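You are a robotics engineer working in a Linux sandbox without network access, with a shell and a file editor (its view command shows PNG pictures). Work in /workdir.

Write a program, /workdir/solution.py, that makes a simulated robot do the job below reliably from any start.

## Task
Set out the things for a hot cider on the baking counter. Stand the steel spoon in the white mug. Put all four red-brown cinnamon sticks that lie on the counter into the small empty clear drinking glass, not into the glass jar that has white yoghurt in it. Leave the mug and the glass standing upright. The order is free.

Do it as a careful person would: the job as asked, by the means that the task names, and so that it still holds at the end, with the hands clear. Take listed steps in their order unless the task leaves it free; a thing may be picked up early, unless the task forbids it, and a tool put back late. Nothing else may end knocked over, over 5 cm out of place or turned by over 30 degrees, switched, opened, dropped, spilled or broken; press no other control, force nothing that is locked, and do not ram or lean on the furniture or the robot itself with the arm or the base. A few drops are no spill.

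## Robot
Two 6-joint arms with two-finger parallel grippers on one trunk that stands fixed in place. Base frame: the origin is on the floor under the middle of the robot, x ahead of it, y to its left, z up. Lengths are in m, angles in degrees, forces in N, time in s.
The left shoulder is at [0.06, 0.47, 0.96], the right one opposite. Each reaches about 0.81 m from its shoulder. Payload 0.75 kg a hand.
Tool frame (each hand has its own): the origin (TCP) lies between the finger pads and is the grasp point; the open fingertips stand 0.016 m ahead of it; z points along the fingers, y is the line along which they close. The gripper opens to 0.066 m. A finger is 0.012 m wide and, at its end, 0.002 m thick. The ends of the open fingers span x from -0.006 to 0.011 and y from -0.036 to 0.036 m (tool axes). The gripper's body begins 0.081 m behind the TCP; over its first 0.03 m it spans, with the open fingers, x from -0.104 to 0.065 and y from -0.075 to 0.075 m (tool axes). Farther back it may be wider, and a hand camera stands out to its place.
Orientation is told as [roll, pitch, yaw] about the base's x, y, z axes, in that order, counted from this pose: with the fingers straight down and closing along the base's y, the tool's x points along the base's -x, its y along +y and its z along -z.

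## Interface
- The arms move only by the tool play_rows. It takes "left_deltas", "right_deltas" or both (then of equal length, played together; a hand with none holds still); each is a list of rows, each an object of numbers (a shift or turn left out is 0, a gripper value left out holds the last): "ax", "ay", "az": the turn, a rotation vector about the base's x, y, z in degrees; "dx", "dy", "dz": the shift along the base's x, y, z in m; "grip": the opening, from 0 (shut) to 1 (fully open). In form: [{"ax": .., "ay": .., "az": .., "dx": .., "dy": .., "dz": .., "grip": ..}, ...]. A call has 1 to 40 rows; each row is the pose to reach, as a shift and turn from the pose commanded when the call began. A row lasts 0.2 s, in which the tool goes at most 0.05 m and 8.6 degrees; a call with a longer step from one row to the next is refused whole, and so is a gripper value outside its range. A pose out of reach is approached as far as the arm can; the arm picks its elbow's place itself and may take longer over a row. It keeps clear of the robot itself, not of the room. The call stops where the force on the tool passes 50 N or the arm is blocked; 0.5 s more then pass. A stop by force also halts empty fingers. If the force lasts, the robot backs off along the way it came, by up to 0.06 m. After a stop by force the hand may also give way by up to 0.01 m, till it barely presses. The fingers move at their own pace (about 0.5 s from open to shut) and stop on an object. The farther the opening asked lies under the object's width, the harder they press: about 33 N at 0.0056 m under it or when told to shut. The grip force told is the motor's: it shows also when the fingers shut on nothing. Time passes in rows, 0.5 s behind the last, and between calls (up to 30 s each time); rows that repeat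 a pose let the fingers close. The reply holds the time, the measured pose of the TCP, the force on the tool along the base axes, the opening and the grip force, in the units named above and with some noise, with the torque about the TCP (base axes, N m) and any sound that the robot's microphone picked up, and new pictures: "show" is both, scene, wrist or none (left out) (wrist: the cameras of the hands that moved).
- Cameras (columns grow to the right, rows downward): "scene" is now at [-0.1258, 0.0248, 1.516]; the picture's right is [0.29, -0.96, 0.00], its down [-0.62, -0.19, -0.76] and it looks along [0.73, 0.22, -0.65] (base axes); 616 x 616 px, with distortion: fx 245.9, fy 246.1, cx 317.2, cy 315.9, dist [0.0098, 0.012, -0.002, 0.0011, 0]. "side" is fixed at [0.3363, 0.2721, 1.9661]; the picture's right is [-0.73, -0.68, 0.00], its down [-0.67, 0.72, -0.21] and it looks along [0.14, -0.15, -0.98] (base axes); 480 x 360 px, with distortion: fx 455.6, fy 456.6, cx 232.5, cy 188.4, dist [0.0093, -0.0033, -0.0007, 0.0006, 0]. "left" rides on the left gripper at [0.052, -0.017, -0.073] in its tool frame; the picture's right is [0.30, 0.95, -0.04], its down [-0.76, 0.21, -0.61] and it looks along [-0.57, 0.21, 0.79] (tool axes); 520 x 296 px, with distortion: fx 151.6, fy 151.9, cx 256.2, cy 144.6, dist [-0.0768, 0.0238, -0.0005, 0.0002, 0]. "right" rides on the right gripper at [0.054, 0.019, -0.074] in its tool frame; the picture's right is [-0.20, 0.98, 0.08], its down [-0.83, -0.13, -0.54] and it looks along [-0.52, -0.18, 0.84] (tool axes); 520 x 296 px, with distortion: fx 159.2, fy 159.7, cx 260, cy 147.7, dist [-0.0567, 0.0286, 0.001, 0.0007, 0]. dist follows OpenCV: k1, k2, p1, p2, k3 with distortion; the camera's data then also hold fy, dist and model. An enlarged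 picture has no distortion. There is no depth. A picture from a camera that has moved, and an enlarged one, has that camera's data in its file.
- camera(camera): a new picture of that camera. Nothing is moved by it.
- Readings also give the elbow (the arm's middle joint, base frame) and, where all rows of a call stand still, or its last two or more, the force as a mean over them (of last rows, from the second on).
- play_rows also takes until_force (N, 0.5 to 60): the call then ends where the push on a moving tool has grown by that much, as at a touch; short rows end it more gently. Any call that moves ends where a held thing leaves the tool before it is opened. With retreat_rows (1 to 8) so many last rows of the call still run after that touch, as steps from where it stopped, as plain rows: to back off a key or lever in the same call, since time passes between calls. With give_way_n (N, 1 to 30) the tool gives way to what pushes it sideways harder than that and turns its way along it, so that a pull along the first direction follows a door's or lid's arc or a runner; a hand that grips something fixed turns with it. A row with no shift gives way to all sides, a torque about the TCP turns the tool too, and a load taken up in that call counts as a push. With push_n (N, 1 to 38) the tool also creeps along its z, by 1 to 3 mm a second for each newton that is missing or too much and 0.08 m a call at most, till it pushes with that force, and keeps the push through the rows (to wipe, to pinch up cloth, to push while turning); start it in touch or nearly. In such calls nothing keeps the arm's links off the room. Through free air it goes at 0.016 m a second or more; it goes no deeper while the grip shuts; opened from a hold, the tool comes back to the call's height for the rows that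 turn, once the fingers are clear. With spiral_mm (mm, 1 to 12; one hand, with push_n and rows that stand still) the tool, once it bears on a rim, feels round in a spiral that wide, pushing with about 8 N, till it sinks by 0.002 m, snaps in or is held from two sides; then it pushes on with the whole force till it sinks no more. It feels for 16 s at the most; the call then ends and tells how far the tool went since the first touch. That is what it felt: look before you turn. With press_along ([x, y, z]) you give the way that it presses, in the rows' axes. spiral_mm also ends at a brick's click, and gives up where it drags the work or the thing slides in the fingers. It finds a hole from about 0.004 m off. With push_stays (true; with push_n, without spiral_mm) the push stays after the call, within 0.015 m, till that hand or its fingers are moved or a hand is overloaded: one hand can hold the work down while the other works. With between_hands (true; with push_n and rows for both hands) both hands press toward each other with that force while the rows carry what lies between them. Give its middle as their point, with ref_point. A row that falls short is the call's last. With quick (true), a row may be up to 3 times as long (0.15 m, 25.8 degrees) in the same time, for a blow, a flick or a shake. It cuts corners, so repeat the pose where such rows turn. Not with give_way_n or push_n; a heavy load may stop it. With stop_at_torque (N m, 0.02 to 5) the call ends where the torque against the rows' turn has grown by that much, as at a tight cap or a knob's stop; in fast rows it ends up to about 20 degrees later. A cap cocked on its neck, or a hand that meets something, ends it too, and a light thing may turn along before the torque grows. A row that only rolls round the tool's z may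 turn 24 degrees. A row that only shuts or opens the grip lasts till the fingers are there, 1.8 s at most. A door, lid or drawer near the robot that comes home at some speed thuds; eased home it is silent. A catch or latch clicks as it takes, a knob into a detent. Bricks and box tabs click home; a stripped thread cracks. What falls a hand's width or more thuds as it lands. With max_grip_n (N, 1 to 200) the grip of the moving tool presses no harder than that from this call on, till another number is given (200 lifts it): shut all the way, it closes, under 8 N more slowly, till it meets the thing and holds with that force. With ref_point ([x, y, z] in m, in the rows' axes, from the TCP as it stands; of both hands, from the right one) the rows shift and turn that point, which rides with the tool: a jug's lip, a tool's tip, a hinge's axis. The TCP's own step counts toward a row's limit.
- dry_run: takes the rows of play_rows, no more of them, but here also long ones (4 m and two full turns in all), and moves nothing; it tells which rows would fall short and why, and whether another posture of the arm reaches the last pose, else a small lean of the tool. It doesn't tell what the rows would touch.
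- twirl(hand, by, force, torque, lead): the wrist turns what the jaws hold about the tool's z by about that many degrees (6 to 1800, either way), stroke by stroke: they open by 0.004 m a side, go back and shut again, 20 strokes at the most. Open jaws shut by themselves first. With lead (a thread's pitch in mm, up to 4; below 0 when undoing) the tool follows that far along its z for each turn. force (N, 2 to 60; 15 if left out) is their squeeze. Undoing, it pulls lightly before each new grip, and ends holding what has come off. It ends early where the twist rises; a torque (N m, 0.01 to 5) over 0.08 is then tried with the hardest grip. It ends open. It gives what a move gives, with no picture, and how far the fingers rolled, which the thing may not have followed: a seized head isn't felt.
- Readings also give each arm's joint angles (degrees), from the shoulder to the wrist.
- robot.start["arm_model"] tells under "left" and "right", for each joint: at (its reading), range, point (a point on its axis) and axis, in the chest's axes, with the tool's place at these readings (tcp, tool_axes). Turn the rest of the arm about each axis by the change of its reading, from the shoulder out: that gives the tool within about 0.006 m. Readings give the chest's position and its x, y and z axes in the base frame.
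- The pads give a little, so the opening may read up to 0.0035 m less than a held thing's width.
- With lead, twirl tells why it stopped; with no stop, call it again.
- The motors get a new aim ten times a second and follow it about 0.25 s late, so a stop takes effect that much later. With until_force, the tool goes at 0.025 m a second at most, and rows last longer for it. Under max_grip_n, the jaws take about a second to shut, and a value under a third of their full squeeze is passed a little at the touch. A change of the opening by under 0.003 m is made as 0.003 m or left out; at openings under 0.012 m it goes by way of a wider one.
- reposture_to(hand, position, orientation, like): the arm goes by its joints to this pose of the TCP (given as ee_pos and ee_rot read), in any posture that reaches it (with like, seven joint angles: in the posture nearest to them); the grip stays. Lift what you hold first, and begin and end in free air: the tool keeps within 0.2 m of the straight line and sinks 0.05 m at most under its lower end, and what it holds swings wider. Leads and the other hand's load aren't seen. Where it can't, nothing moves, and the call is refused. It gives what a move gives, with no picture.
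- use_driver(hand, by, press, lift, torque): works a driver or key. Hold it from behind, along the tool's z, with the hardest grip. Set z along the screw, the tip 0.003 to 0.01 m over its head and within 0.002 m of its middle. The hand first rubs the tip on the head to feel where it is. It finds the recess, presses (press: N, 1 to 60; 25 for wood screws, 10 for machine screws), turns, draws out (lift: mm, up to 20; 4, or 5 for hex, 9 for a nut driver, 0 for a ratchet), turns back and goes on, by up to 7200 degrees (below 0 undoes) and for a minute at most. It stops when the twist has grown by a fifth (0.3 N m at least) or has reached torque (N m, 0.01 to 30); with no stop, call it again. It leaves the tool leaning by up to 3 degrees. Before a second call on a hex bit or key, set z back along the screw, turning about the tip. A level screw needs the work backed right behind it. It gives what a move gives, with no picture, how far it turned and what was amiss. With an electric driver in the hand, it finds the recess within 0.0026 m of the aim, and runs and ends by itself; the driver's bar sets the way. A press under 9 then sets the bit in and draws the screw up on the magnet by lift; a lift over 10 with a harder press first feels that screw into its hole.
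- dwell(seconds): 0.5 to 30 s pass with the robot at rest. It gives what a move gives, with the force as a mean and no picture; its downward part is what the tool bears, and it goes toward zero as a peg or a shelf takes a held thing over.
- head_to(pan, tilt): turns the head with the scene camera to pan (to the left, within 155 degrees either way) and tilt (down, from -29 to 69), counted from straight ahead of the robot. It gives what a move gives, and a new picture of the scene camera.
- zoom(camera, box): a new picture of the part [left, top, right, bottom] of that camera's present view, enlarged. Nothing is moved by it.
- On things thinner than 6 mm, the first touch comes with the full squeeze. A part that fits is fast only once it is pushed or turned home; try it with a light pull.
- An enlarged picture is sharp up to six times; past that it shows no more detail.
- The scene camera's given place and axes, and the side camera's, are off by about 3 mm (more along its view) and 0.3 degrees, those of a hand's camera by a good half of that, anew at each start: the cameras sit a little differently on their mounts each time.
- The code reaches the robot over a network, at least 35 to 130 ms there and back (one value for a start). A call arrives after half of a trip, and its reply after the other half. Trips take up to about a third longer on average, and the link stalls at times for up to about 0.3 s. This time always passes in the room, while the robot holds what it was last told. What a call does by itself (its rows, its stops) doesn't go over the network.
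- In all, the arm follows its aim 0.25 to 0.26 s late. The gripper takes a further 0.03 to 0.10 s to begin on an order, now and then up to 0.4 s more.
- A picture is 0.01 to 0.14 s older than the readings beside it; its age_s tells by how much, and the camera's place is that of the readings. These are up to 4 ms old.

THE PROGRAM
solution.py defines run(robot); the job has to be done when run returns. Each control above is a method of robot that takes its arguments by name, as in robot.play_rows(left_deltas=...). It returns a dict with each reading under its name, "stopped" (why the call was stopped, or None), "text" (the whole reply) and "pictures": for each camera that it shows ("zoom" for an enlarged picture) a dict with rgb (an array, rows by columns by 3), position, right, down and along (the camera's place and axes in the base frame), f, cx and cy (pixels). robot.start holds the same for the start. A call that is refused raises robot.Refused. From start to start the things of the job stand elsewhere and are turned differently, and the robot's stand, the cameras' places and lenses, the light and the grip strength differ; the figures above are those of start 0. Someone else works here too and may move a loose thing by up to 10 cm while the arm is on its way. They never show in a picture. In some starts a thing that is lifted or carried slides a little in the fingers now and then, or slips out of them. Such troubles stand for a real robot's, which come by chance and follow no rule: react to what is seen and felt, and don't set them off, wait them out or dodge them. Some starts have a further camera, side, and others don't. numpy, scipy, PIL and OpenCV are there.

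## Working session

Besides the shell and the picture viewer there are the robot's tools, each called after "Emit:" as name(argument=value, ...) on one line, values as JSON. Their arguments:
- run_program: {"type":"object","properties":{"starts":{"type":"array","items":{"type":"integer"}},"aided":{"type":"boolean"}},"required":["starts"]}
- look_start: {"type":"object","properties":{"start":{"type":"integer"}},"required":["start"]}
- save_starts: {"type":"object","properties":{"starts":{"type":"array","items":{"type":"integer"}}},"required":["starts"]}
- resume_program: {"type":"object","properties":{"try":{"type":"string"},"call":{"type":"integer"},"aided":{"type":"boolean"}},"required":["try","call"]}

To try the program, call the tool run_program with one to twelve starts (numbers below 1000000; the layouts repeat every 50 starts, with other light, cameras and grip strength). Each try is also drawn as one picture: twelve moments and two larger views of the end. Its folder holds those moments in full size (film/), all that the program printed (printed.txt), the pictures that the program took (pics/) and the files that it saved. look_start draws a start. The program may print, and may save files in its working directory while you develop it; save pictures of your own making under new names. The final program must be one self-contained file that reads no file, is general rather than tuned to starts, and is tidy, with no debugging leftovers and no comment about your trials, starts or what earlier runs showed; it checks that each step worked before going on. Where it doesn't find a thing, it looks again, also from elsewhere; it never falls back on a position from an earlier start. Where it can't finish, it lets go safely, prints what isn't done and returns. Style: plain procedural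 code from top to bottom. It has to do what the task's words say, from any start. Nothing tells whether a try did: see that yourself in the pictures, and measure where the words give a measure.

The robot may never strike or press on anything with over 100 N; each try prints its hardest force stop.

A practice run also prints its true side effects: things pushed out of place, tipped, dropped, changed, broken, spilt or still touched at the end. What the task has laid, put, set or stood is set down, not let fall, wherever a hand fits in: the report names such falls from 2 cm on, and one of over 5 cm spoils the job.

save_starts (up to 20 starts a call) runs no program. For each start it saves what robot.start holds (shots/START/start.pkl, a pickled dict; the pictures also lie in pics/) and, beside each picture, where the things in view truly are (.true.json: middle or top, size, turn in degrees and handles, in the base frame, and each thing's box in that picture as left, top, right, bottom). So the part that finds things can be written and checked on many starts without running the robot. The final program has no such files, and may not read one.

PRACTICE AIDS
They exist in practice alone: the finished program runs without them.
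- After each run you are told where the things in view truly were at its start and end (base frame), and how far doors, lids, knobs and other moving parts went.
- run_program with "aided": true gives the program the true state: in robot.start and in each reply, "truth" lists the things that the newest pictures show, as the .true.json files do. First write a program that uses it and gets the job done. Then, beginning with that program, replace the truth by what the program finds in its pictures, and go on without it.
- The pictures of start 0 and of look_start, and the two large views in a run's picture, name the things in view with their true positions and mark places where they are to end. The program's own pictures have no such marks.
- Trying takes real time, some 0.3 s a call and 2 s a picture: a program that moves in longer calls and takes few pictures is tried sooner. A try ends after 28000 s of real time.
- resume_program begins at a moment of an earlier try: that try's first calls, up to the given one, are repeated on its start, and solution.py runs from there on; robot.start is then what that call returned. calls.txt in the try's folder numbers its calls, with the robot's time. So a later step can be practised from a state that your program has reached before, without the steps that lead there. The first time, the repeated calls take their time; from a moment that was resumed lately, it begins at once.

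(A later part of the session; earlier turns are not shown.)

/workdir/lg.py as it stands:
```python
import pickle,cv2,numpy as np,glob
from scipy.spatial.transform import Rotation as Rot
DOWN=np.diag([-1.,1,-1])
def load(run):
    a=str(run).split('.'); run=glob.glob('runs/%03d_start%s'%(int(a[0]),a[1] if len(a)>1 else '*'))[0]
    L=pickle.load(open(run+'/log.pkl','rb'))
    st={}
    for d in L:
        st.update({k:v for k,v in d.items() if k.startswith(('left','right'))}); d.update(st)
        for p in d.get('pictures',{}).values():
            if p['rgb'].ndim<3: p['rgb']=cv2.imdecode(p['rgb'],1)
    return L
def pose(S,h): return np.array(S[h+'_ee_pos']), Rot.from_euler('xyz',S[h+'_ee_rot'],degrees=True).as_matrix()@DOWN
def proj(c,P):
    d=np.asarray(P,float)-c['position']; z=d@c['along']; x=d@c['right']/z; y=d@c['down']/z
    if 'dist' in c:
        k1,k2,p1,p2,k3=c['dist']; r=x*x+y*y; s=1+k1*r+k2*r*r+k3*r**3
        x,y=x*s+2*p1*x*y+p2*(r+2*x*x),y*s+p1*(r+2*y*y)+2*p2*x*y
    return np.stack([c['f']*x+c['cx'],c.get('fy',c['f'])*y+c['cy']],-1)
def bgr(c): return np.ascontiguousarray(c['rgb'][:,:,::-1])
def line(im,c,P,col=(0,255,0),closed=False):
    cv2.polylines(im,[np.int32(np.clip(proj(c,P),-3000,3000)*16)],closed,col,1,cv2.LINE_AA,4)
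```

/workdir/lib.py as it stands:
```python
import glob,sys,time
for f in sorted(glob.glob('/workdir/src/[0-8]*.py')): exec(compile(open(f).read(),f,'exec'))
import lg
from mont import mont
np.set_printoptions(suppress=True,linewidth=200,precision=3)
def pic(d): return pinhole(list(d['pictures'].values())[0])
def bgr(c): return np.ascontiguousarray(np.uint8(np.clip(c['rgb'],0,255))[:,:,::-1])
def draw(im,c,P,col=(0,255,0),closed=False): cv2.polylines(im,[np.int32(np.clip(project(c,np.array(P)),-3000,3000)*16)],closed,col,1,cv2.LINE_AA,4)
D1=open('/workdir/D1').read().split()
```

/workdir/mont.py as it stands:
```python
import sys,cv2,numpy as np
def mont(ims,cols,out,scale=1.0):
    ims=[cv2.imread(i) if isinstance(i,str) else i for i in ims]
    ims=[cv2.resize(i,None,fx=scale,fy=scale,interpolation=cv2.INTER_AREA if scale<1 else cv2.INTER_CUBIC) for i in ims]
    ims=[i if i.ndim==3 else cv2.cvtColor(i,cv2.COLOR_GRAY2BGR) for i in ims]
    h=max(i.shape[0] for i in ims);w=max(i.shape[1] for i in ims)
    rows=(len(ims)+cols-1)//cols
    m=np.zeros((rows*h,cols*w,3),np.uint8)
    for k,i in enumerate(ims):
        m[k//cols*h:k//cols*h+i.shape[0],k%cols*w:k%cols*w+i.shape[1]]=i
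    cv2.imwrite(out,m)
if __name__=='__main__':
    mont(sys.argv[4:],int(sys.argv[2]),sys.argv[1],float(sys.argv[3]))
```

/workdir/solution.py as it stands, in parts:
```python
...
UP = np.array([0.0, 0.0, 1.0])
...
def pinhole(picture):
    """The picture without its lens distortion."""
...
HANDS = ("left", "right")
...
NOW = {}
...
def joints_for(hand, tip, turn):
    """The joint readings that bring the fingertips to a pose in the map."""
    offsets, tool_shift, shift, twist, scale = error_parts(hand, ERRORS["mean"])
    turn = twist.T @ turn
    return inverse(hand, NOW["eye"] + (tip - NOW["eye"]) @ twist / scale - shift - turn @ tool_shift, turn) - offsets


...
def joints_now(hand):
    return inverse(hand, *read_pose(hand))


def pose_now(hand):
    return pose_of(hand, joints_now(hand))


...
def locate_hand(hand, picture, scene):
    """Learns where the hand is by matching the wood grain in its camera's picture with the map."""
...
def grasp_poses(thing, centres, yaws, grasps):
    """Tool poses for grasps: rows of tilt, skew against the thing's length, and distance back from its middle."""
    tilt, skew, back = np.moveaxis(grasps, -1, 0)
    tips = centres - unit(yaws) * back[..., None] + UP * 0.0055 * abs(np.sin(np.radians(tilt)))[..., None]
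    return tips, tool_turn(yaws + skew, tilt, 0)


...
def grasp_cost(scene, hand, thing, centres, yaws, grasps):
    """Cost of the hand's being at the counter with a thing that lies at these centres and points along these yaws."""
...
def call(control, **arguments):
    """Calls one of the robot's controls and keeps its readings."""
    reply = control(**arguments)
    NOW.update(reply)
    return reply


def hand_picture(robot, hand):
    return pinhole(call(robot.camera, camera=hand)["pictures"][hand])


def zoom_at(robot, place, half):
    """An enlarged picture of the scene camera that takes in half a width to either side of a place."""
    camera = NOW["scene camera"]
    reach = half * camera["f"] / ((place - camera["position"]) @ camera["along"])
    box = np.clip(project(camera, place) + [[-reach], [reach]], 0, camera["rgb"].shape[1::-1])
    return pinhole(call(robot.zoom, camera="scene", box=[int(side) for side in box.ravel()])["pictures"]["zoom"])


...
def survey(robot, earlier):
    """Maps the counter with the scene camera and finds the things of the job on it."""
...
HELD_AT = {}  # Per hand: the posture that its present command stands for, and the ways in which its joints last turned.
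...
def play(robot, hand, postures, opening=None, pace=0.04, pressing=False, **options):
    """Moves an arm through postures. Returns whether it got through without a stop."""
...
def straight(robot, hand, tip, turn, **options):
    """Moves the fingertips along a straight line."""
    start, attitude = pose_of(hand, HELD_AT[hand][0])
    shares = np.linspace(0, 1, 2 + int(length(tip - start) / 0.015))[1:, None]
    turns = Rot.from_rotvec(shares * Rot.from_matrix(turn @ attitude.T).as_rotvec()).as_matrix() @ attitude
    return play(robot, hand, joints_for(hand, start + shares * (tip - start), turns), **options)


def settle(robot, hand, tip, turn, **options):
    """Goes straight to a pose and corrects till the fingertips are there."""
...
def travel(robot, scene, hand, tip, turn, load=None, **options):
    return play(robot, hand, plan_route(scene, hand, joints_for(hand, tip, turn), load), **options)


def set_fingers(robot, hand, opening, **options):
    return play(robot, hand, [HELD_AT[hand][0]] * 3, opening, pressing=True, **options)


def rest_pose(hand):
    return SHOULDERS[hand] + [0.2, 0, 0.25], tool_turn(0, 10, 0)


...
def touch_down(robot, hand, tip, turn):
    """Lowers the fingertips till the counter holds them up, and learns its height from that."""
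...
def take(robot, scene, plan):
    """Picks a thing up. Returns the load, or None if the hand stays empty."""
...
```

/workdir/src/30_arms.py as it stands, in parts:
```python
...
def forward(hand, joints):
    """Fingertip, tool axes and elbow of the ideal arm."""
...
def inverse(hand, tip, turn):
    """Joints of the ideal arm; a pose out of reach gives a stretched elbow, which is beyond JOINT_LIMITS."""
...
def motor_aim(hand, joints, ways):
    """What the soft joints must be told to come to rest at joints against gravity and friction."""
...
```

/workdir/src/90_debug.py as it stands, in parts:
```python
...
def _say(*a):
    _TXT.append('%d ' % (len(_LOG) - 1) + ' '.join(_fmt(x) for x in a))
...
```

View /workdir/v/m1.png

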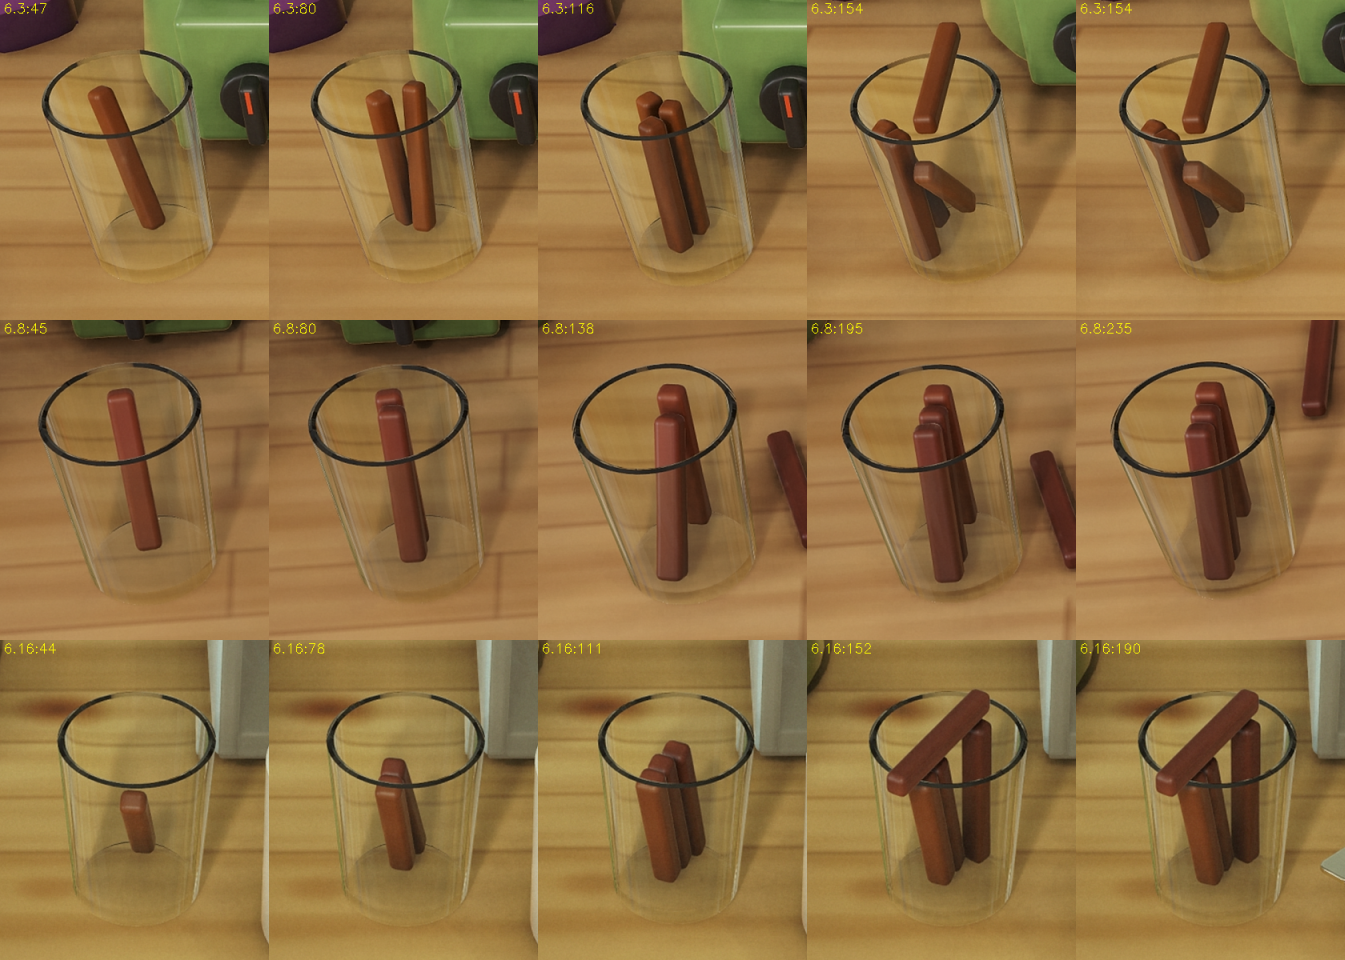

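```bash
cd /workdir && cat > dev/e4.py <<'E'

def holds(hand, kind):
    return 0.0015 < NOW[hand + "_finger_gap"] < 0.017

def run(robot):
    NOW.update(robot.start)
    NOW["scene camera"] = pinhole(call(robot.head_to, pan=0, tilt=45)["pictures"]["scene"])
    NOW["eye"] = NOW["scene camera"]["position"]
    for hand in HANDS:
        HELD_AT[hand] = joints_now(hand), np.zeros(6)
        play(robot, hand, [joints_for(hand, *rest_pose(hand))], opening=0)
        set_fingers(robot, hand, 0); _say('EMPTY', NOW[hand + '_finger_gap'], NOW[hand + '_grasp_force'])
        set_fingers(robot, hand, 0.066)
    scene = survey(robot, None)
    for hand in HANDS:
        locate_hand(hand, hand_picture(robot, hand), scene)
    hand = 'right'
    def obs(tag):
        tip, turn = pose_now(hand); zoom_at(robot, tip, 0.15)
        for t in NOW['truth']:
            if t['name'] == 'spoon': _say('OBS', tag, t.get('tilt'), t.get('yaw'), np.round((t['centre'] - tip) @ turn * 1000), NOW[hand + '_finger_gap'], NOW[hand + '_grasp_force'])
    for tilt, d in [(0, 0.11), (0, 0.13), (15, 0.13), (0, 0.155), (-15, 0.13), (30, 0.13)]:
        if not scene['spoons']: break
        th = scene['spoons'][0]; grasp = np.array([tilt, 0, d - th['length'] / 2])
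        if grasp_cost(scene, hand, th, th['centre'], th['yaw'], grasp[None])[0] > 8: continue
        _say('TRY', tilt, d)
        load = take(robot, scene, dict(hand=hand, thing=th, end=0, grasp=grasp))
        tip, turn = grasp_poses(th, th['centre'], th['yaw'], grasp)
        if load:
            obs('lift'); call(robot.dwell, seconds=8); obs('dwell')
            settle(robot, hand, tip + 0.015 * UP, turn); touch_down(robot, hand, tip, turn); obs('down')
            set_fingers(robot, hand, 0.028); straight(robot, hand, tip + 0.06 * UP, turn)
        travel(robot, scene, hand, *rest_pose(hand))
        scene = survey(robot, scene)
E
cat src/[0-8]*.py dev/e4.py src/90_debug.py > solution.py
```

```text
(no output)
```

Emit:
run_program(starts=[16,3,8], aided=true)

```text
start 16: the program ran to its end; ended at 201 s after 130 calls; force stops 0; side effects: none; picture: runs/007_start16/film.png
truly, at the start (base frame, m): spoon middle [0.36, -0.152, 0.906], turned -88.0 degrees; mug middle [0.549, -0.092, 0.949], turned 19.0 degrees; cinnamon stick middle [0.347, -0.019, 0.907], turned -132.0 degrees; glass middle [0.559, -0.002, 0.944], turned -139.0 degrees; cinnamon stick middle [0.435, 0.189, 0.907], turned -11.0 degrees; cinnamon stick middle [0.461, 0.133, 0.907], turned -165.0 degrees; cinnamon stick middle [0.41, -0.011, 0.907], turned 96.0 degrees; pastry brush middle [0.413, 0.399, 0.907], turned -108.0 degrees; apple ring middle [0.415, -0.305, 0.917], turned 130.0 degrees; rice bowl middle [0.473, 0.688, 0.932], turned 60.0 degrees; oil dish middle [0.551, 0.357, 0.92], turned 53.0 degrees; flour bowl middle [0.566, 0.57, 0.927], turned 38.0 degrees; yoghurt maker dial middle [0.64, -0.1, 1.075], turned to 0.0 degrees (shut 0.0, open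 90.0); apple ring middle [0.461, -0.36, 0.917], turned 130.0 degrees; apple board middle [0.461, -0.36, 0.907], turned -50.0 degrees; yoghurt maker door middle [0.643, -0.156, 0.975], turned to 0.0 degrees (shut 0.0, open 110.0)
truly, at the end (base frame, m): spoon middle [0.359, -0.165, 0.906], turned -88.0 degrees; mug middle [0.549, -0.092, 0.949], turned 19.0 degrees; cinnamon stick middle [0.347, -0.019, 0.907], turned -132.0 degrees; glass middle [0.559, -0.002, 0.944], turned -139.0 degrees; cinnamon stick middle [0.435, 0.189, 0.907], turned -11.0 degrees; cinnamon stick middle [0.461, 0.133, 0.907], turned -165.0 degrees; cinnamon stick middle [0.41, -0.011, 0.907], turned 96.0 degrees; pastry brush middle [0.413, 0.399, 0.907], turned -108.0 degrees; fruit dryer dial middle [0.598, -0.54, 1.105], turned to 0.0 degrees (shut 0.0, open 90.0); apple ring middle [0.415, -0.305, 0.917], turned 130.0 degrees; apple ring middle [0.461, -0.36, 0.917], turned 130.0 degrees; apple board middle [0.461, -0.36, 0.907], turned -50.0 degrees; apple ring middle [0.507, -0.416, 0.917], turned 130.0 degrees; rice bowl middle [0.473, 0.688, 0.932], turned 60.0 degrees; oil dish middle [0.551, 0.357, 0.92], turned 53.0 degrees; flour bowl middle [0.566, 0.57, 0.927], turned 38.0 degrees
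truly, parts that move: yoghurt maker dial turns from 0 (shut) to 90 (open) degrees: 0 at the start, 0 to 0 on the way, 0 at the end; yoghurt maker door turns from 0 (shut) to 110 (open) degrees: 0 at the start, 0 to 0 on the way, 0 at the end; fruit dryer dial turns from 0 (shut) to 90 (open) degrees: 0 at the start, 0 to 0 on the way, 0 at the end; top pan drawer slides from 0 (shut) to 418 (open) mm: 0 at the start, 0 to 0 on the way, 0 at the end; blender dial turns from 0 (shut) to 70 (open) degrees: 0 at the start, 0 to 0 on the way, 0 at the end

start 3: the program ran to its end; ended at 258 s after 159 calls; force stops 0; side effects: none; picture: runs/007_start3/film.png
truly, at the start (base frame, m): spoon middle [0.35, -0.155, 0.903], turned -86.0 degrees; mug middle [0.547, 0.065, 0.948], turned 92.0 degrees; cinnamon stick middle [0.415, 0.065, 0.904], turned 29.0 degrees; glass middle [0.569, 0.246, 0.943], turned 30.0 degrees; cinnamon stick middle [0.39, 0.183, 0.904], turned -166.0 degrees; cinnamon stick middle [0.336, 0.082, 0.904], turned -61.0 degrees; cinnamon stick middle [0.4, -0.048, 0.904], turned 102.0 degrees; fruit dryer dial middle [0.587, -0.493, 1.102], turned to 0.0 degrees (shut 0.0, open 90.0); apple ring middle [0.423, -0.318, 0.915], turned 41.0 degrees; fruit dryer door middle [0.591, -0.588, 0.988], turned to 0.0 degrees (shut 0.0, open 110.0); apple ring middle [0.484, -0.265, 0.915], turned 41.0 degrees; apple board middle [0.484, -0.265, 0.905], turned -139.0 degrees; oil dish middle [0.521, 0.386, 0.916], turned 129.0 degrees; pastry brush middle [0.364, 0.508, 0.905], turned -82.0 degrees; blender dial middle [0.627, 0.202, 0.939], turned to 0.0 degrees (shut 0.0, open 70.0); blender lid middle [0.721, 0.198, 1.188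], turned -90.0 degrees
truly, at the end (base frame, m): spoon middle [0.353, -0.163, 0.903], turned -81.0 degrees; mug middle [0.547, 0.065, 0.948], turned 92.0 degrees; cinnamon stick middle [0.415, 0.065, 0.904], turned 29.0 degrees; glass middle [0.569, 0.246, 0.943], turned 30.0 degrees; cinnamon stick middle [0.39, 0.183, 0.904], turned -166.0 degrees; cinnamon stick middle [0.336, 0.082, 0.904], turned -61.0 degrees; cinnamon stick middle [0.4, -0.048, 0.904], turned 102.0 degrees; pastry brush middle [0.364, 0.508, 0.905], turned -82.0 degrees; fruit dryer dial middle [0.587, -0.493, 1.102], turned to 0.0 degrees (shut 0.0, open 90.0); apple ring middle [0.423, -0.318, 0.915], turned 41.0 degrees; oil dish middle [0.521, 0.386, 0.916], turned 129.0 degrees; flour bowl middle [0.536, 0.556, 0.925], turned 78.0 degrees; fruit dryer door middle [0.591, -0.588, 0.988], turned to 0.0 degrees (shut 0.0, open 110.0); rice bowl middle [0.465, 0.707, 0.93], turned 149.0 degrees; apple ring middle [0.484, -0.265, 0.915], turned 41.0 degrees; apple board middle [0.484, -0.265, 0.905], turned -139.0 degrees
truly, parts that move: fruit dryer dial turns from 0 (shut) to 90 (open) degrees: 0 at the start, 0 to 0 on the way, 0 at the end; fruit dryer door turns from 0 (shut) to 110 (open) degrees: 0 at the start, 0 to 0 on the way, 0 at the end; blender dial turns from 0 (shut) to 70 (open) degrees: 0 at the start, 0 to 0 on the way, 0 at the end; yoghurt maker door turns from 0 (shut) to 110 (open) degrees: 0 at the start, 0 to 0 on the way, 0 at the end; yoghurt maker dial turns from 0 (shut) to 90 (open) degrees: 0 at the start, 0 to 0 on the way, 0 at the end; top pan drawer slides from 0 (shut) to 418 (open) mm: 0 at the start, 0 to 0 on the way, 0 at the end

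start 8: the program ran to its end; ended at 212 s after 136 calls; force stops 0; side effects: none; picture: runs/007_start8/film.png
truly, at the start (base frame, m): spoon middle [0.385, -0.148, 0.91], turned 92.0 degrees; mug middle [0.597, 0.005, 0.957], turned -60.0 degrees; cinnamon stick middle [0.408, 0.105, 0.912], turned -80.0 degrees; glass middle [0.485, 0.199, 0.951], turned 154.0 degrees; cinnamon stick middle [0.39, 0.303, 0.912], turned 99.0 degrees; cinnamon stick middle [0.363, 0.154, 0.912], turned 109.0 degrees; cinnamon stick middle [0.463, 0.005, 0.912], turned 128.0 degrees; apple ring middle [0.528, -0.366, 0.922], turned 96.0 degrees; fruit dryer dial middle [0.656, -0.468, 1.109], turned to 0.0 degrees (shut 0.0, open 90.0); soap pump middle [0.602, 0.33, 1.053], slid to -0.0 (shut 0.0, open 0.013); apple ring middle [0.52, -0.289, 0.922], turned 96.0 degrees; apple board middle [0.52, -0.289, 0.912], turned -84.0 degrees; pastry brush middle [0.348, 0.482, 0.912], turned -78.0 degrees; oil dish middle [0.506, 0.401, 0.925], turned 69.0 degrees; apple ring middle [0.513, -0.212, 0.922], turned 96.0 degrees; fruit dryer door middle [0.669, -0.563, 0.995], turned to 0.0 degrees (shut 0.0, open 110.0)
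truly, at the end (base frame, m): spoon middle [0.4, -0.212, 0.91], turned 90.0 degrees; mug middle [0.597, 0.005, 0.957], turned -60.0 degrees; cinnamon stick middle [0.408, 0.105, 0.912], turned -80.0 degrees; glass middle [0.485, 0.199, 0.951], turned 154.0 degrees; cinnamon stick middle [0.39, 0.303, 0.912], turned 99.0 degrees; cinnamon stick middle [0.363, 0.154, 0.912], turned 109.0 degrees; cinnamon stick middle [0.463, 0.005, 0.912], turned 128.0 degrees; pastry brush middle [0.348, 0.482, 0.912], turned -78.0 degrees; flour bowl middle [0.43, 0.588, 0.932], turned 62.0 degrees; oil dish middle [0.506, 0.401, 0.925], turned 69.0 degrees; soap pump middle [0.602, 0.33, 1.053], slid to -0.0 (shut 0.0, open 0.013); fruit dryer dial middle [0.656, -0.468, 1.109], turned to 0.0 degrees (shut 0.0, open 90.0); apple ring middle [0.528, -0.366, 0.922], turned 96.0 degrees; apple ring middle [0.52, -0.289, 0.922], turned 96.0 degrees; apple board middle [0.52, -0.289, 0.912], turned -84.0 degrees
truly, parts that move: fruit dryer dial turns from 0 (shut) to 90 (open) degrees: 0 at the start, 0 to 0 on the way, 0 at the end; soap pump slides from 0 (shut) to 13 (open) mm: -0 at the start, -0 to -0 on the way, -0 at the end; fruit dryer door turns from 0 (shut) to 110 (open) degrees: 0 at the start, 0 to 0 on the way, 0 at the end; yoghurt maker door turns from 0 (shut) to 110 (open) degrees: 0 at the start, 0 to 0 on the way, 0 at the end; yoghurt maker dial turns from 0 (shut) to 90 (open) degrees: 0 at the start, 0 to 0 on the way, 0 at the end
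```

```bash
cd /workdir && for s in 16 3 8; do echo == $s; grep -E 'EMPTY|TRY|OBS|STOP|SOUND|learn [A-Za-z]* \([-0-9.]*\)|take None|Trace' runs/007_start$s/trace.txt | cut -d' ' -f2- | tr '\n' ';' | sed -e 's/TRY/\nTRY/g' -e 's/OBS //g' -e 's/learn //g'; echo; done
```

```text
== 16
EMPTY 0 19;EMPTY 0 19.3;
TRY 0 0.11;True (-5.366);lift 1 -88 (-13,-2,-2) 0.0096 25.3;dwell 1 -88 (-13,-2,-2) 0.0096 24.8;True (-2.433);down 0 -88 (-14,-2,-5) 0.0096 24.5;
TRY 0 0.13;True (-2.366);lift 27 -88 (-32,-2,17) 0.0114 25.3;dwell 27 -88 (-32,-2,17) 0.0114 24.8;True (-1.715);down 0 -88 (-35,-2,-5) 0.0114 25.1;
TRY 15 0.13;True (-3.464);lift 26 -89 (-29,-2,27) 0.0117 25.2;dwell 26 -89 (-29,-2,28) 0.0117 25.3;True (-2.595);down 0 -87 (-37,-2,7) 0.0117 24.7;
TRY 0 0.155;True (-1.466);lift 23 -87 (-57,-3,23) 0.0135 25.1;dwell 23 -87 (-57,-2,24) 0.0135 24.8;True (-1.31);down 0 -88 (-61,-2,-5) 0.0132 24.8;
TRY 30 0.13;True (-3.346);lift 27 -88 (-19,-2,35) 0.0114 25.3;dwell 27 -88 (-18,-2,35) 0.0114 25.6;True (-2.236);down 0 -88 (-32,-4,17) 0.0114 25.5;
== 3
EMPTY 0 23.1;EMPTY 0 25.9;
TRY 0 0.11;True (-2.484);lift 0 -84 (-25,2,-3) 0.0097 33.1;dwell 0 -85 (-25,1,-2) 0.0095 33;True (-0.7917);down 0 -84 (-25,1,-3) 0.0095 32.8;
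TRY 0 0.13;True (-0.7742);lift 0 -83 (-44,2,-4) 0.011 33.3;dwell 0 -83 (-44,1,-3) 0.011 33;True (-0.6907);down 0 -83 (-44,1,-3) 0.011 33.4;
TRY 15 0.13;True (-1.682);lift 0 -81 (-46,1,11) 0.0112 33.3;dwell 0 -81 (-46,1,11) 0.0112 33.1;True (-1.014);down 0 -82 (-45,1,11) 0.0112 32.7;
TRY 0 0.155;True (-0.4087);lift 0 -81 (-72,1,-3) 0.013 33.3;dwell 0 -82 (-71,1,-2) 0.013 33.2;True (-0.3712);down 0 -82 (-71,1,-2) 0.013 33.2;
TRY -15 0.13;True (0.0567);lift 1 -81 (-43,1,-14) 0.0107 32.5;dwell 1 -82 (-43,1,-13) 0.0107 33.5;True (0.0718);down 0 -81 (-43,0,-13) 0.0107 33;
TRY 30 0.13;True (-1.946);lift 0 -80 (-39,-0,22) 0.0112 33.7;dwell 0 -80 (-39,-0,24) 0.0112 33.2;True (-1.369);down 0 -81 (-39,-1,23) 0.0112 32.9;
== 8
EMPTY 0 22.8;EMPTY 0 23.9;
TRY 0 0.11;True (2.346);lift 1 91 (-29,3,-11) 0.0094 30.5;dwell 1 91 (-29,3,-11) 0.0094 31.2;True (0.9644);down 0 91 (-29,2,-12) 0.0094 30.7;
TRY 0 0.13;True (0.7765);lift 0 91 (-49,2,-11) 0.0109 30.9;dwell 0 91 (-49,2,-10) 0.0105 30.7;True (0.9901);down 0 90 (-50,3,-11) 0.0109 31;
TRY 15 0.13;True (-0.2042);lift 1 90 (-50,3,5) 0.0109 30.4;dwell 1 90 (-50,3,5) 0.0109 30.9;True (-0.0691);down 0 89 (-50,2,4) 0.0109 30.8;
TRY 0 0.155;take None;
TRY -15 0.13;True (1.777);STOPPED take/straight/play_rows stopped in row 6 (right hand): the held thing left the tool; the commanded pose is now the measured one;take None;
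TRY 30 0.13;True (-0.1595);lift 0 91 (-49,3,21) 0.0109 31.3;dwell 1 91 (-49,2,21) 0.0109 31.1;True (-0.127);down 0 90 (-49,3,20) 0.0109 31.2;
```

```bash
cd /workdir && cat > t13.py <<'E'
from lib import *
from collections import defaultdict
from scipy.optimize import least_squares
R=defaultdict(list)
for r in sys.argv[1:]:
    L=lg.load(r); per=defaultdict(list)
    for i,d in enumerate(L[:-1]):
        if 'settle' not in d['tag']: continue
        h=[x for x in HANDS if x+'_deltas' in d['args']][0]; q0,w0=d['held'][h]; q1,w1=L[i+1]['held'][h]
        tip,turn,_=forward(h,motor_aim(h,q0,w0)); row=d['args'][h+'_deltas'][-1]
        t1=Rot.from_rotvec([row[k] for k in('ax','ay','az')],degrees=True).as_matrix()@turn
        aim=inverse(h,tip-0.016*turn[:,2]+[row[k] for k in('dx','dy','dz')]+0.016*t1[:,2],t1); want=q1+aim-motor_aim(h,q1,w1)
        for j in range(6):
            if abs(w1[j])==1 and abs(w0[j])==1 and abs(want-q0)[j]>0.1:
                R[j,bool(w0[j]!=w1[j]),bool(abs(want-q0)[j]>1.2)].append((q1-want)[j]*w1[j])
                if w0[j]!=w1[j]: per[h,j].append((q1-want)[j]*w1[j])
    print(r,[(k[0][0]+str(k[1]),round(float(np.median(v)),2)) for k,v in sorted(per.items()) if len(v)>3])
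for j in range(6): print(j,' '.join('rev%d big%d: %.2f±%.2f (%d) |'%(a,b,np.median(R[j,a,b]),np.subtract(*np.percentile(R[j,a,b],[84,16]))/2,len(R[j,a,b])) for a in(False,True) for b in(False,True) if R[j,a,b]))
E
python3 t13.py 6.2 6.3 6.8 6.16 7.3 7.8 7.16
```

```text
6.2 [('l2', -0.1), ('l4', 0.32), ('l5', 0.12)]
6.3 [('l0', -0.03), ('l1', -0.03), ('l2', 0.18), ('l3', -0.11), ('l4', 0.19), ('l5', 0.28)]
6.8 [('l0', 0.15), ('l1', -0.11), ('l2', 0.04), ('l3', -0.14), ('l4', 0.16), ('l5', 0.02)]
6.16 [('l1', -0.28), ('l2', 0.42), ('l3', 0.29), ('l4', 0.22), ('l5', 0.08), ('r3', -0.01), ('r5', 0.12)]
7.3 [('r1', 0.14), ('r2', 0.22), ('r3', -0.06), ('r4', 0.08), ('r5', 0.18)]
7.8 [('r1', 0.12), ('r2', 0.21), ('r3', -0.22), ('r4', 0.23), ('r5', -0.09)]
7.16 [('r1', -0.08), ('r2', 0.39), ('r3', 0.12), ('r4', 0.35), ('r5', -0.11)]
0 rev0 big0: 0.00±0.15 (25) | rev1 big0: -0.00±0.14 (20) | rev1 big1: -0.01±0.00 (2) |
1 rev0 big0: -0.02±0.18 (54) | rev0 big1: 0.02±0.17 (39) | rev1 big0: -0.05±0.26 (33) | rev1 big1: 0.05±0.15 (15) |
2 rev0 big0: 0.04±0.37 (29) | rev0 big1: -0.02±0.29 (64) | rev1 big0: 0.23±0.33 (52) | rev1 big1: 0.15±0.29 (44) |
3 rev0 big0: 0.12±0.22 (49) | rev0 big1: -0.22±0.62 (26) | rev1 big0: -0.07±0.28 (38) | rev1 big1: 0.03±0.20 (8) |
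4 rev0 big0: 0.05±0.28 (17) | rev0 big1: -0.04±0.21 (78) | rev1 big0: 0.22±0.31 (38) | rev1 big1: 0.13±0.26 (35) |
5 rev0 big0: 0.11±0.26 (47) | rev0 big1: -0.02±0.35 (41) | rev1 big0: 0.10±0.35 (37) | rev1 big1: 0.07±0.23 (20) |
```

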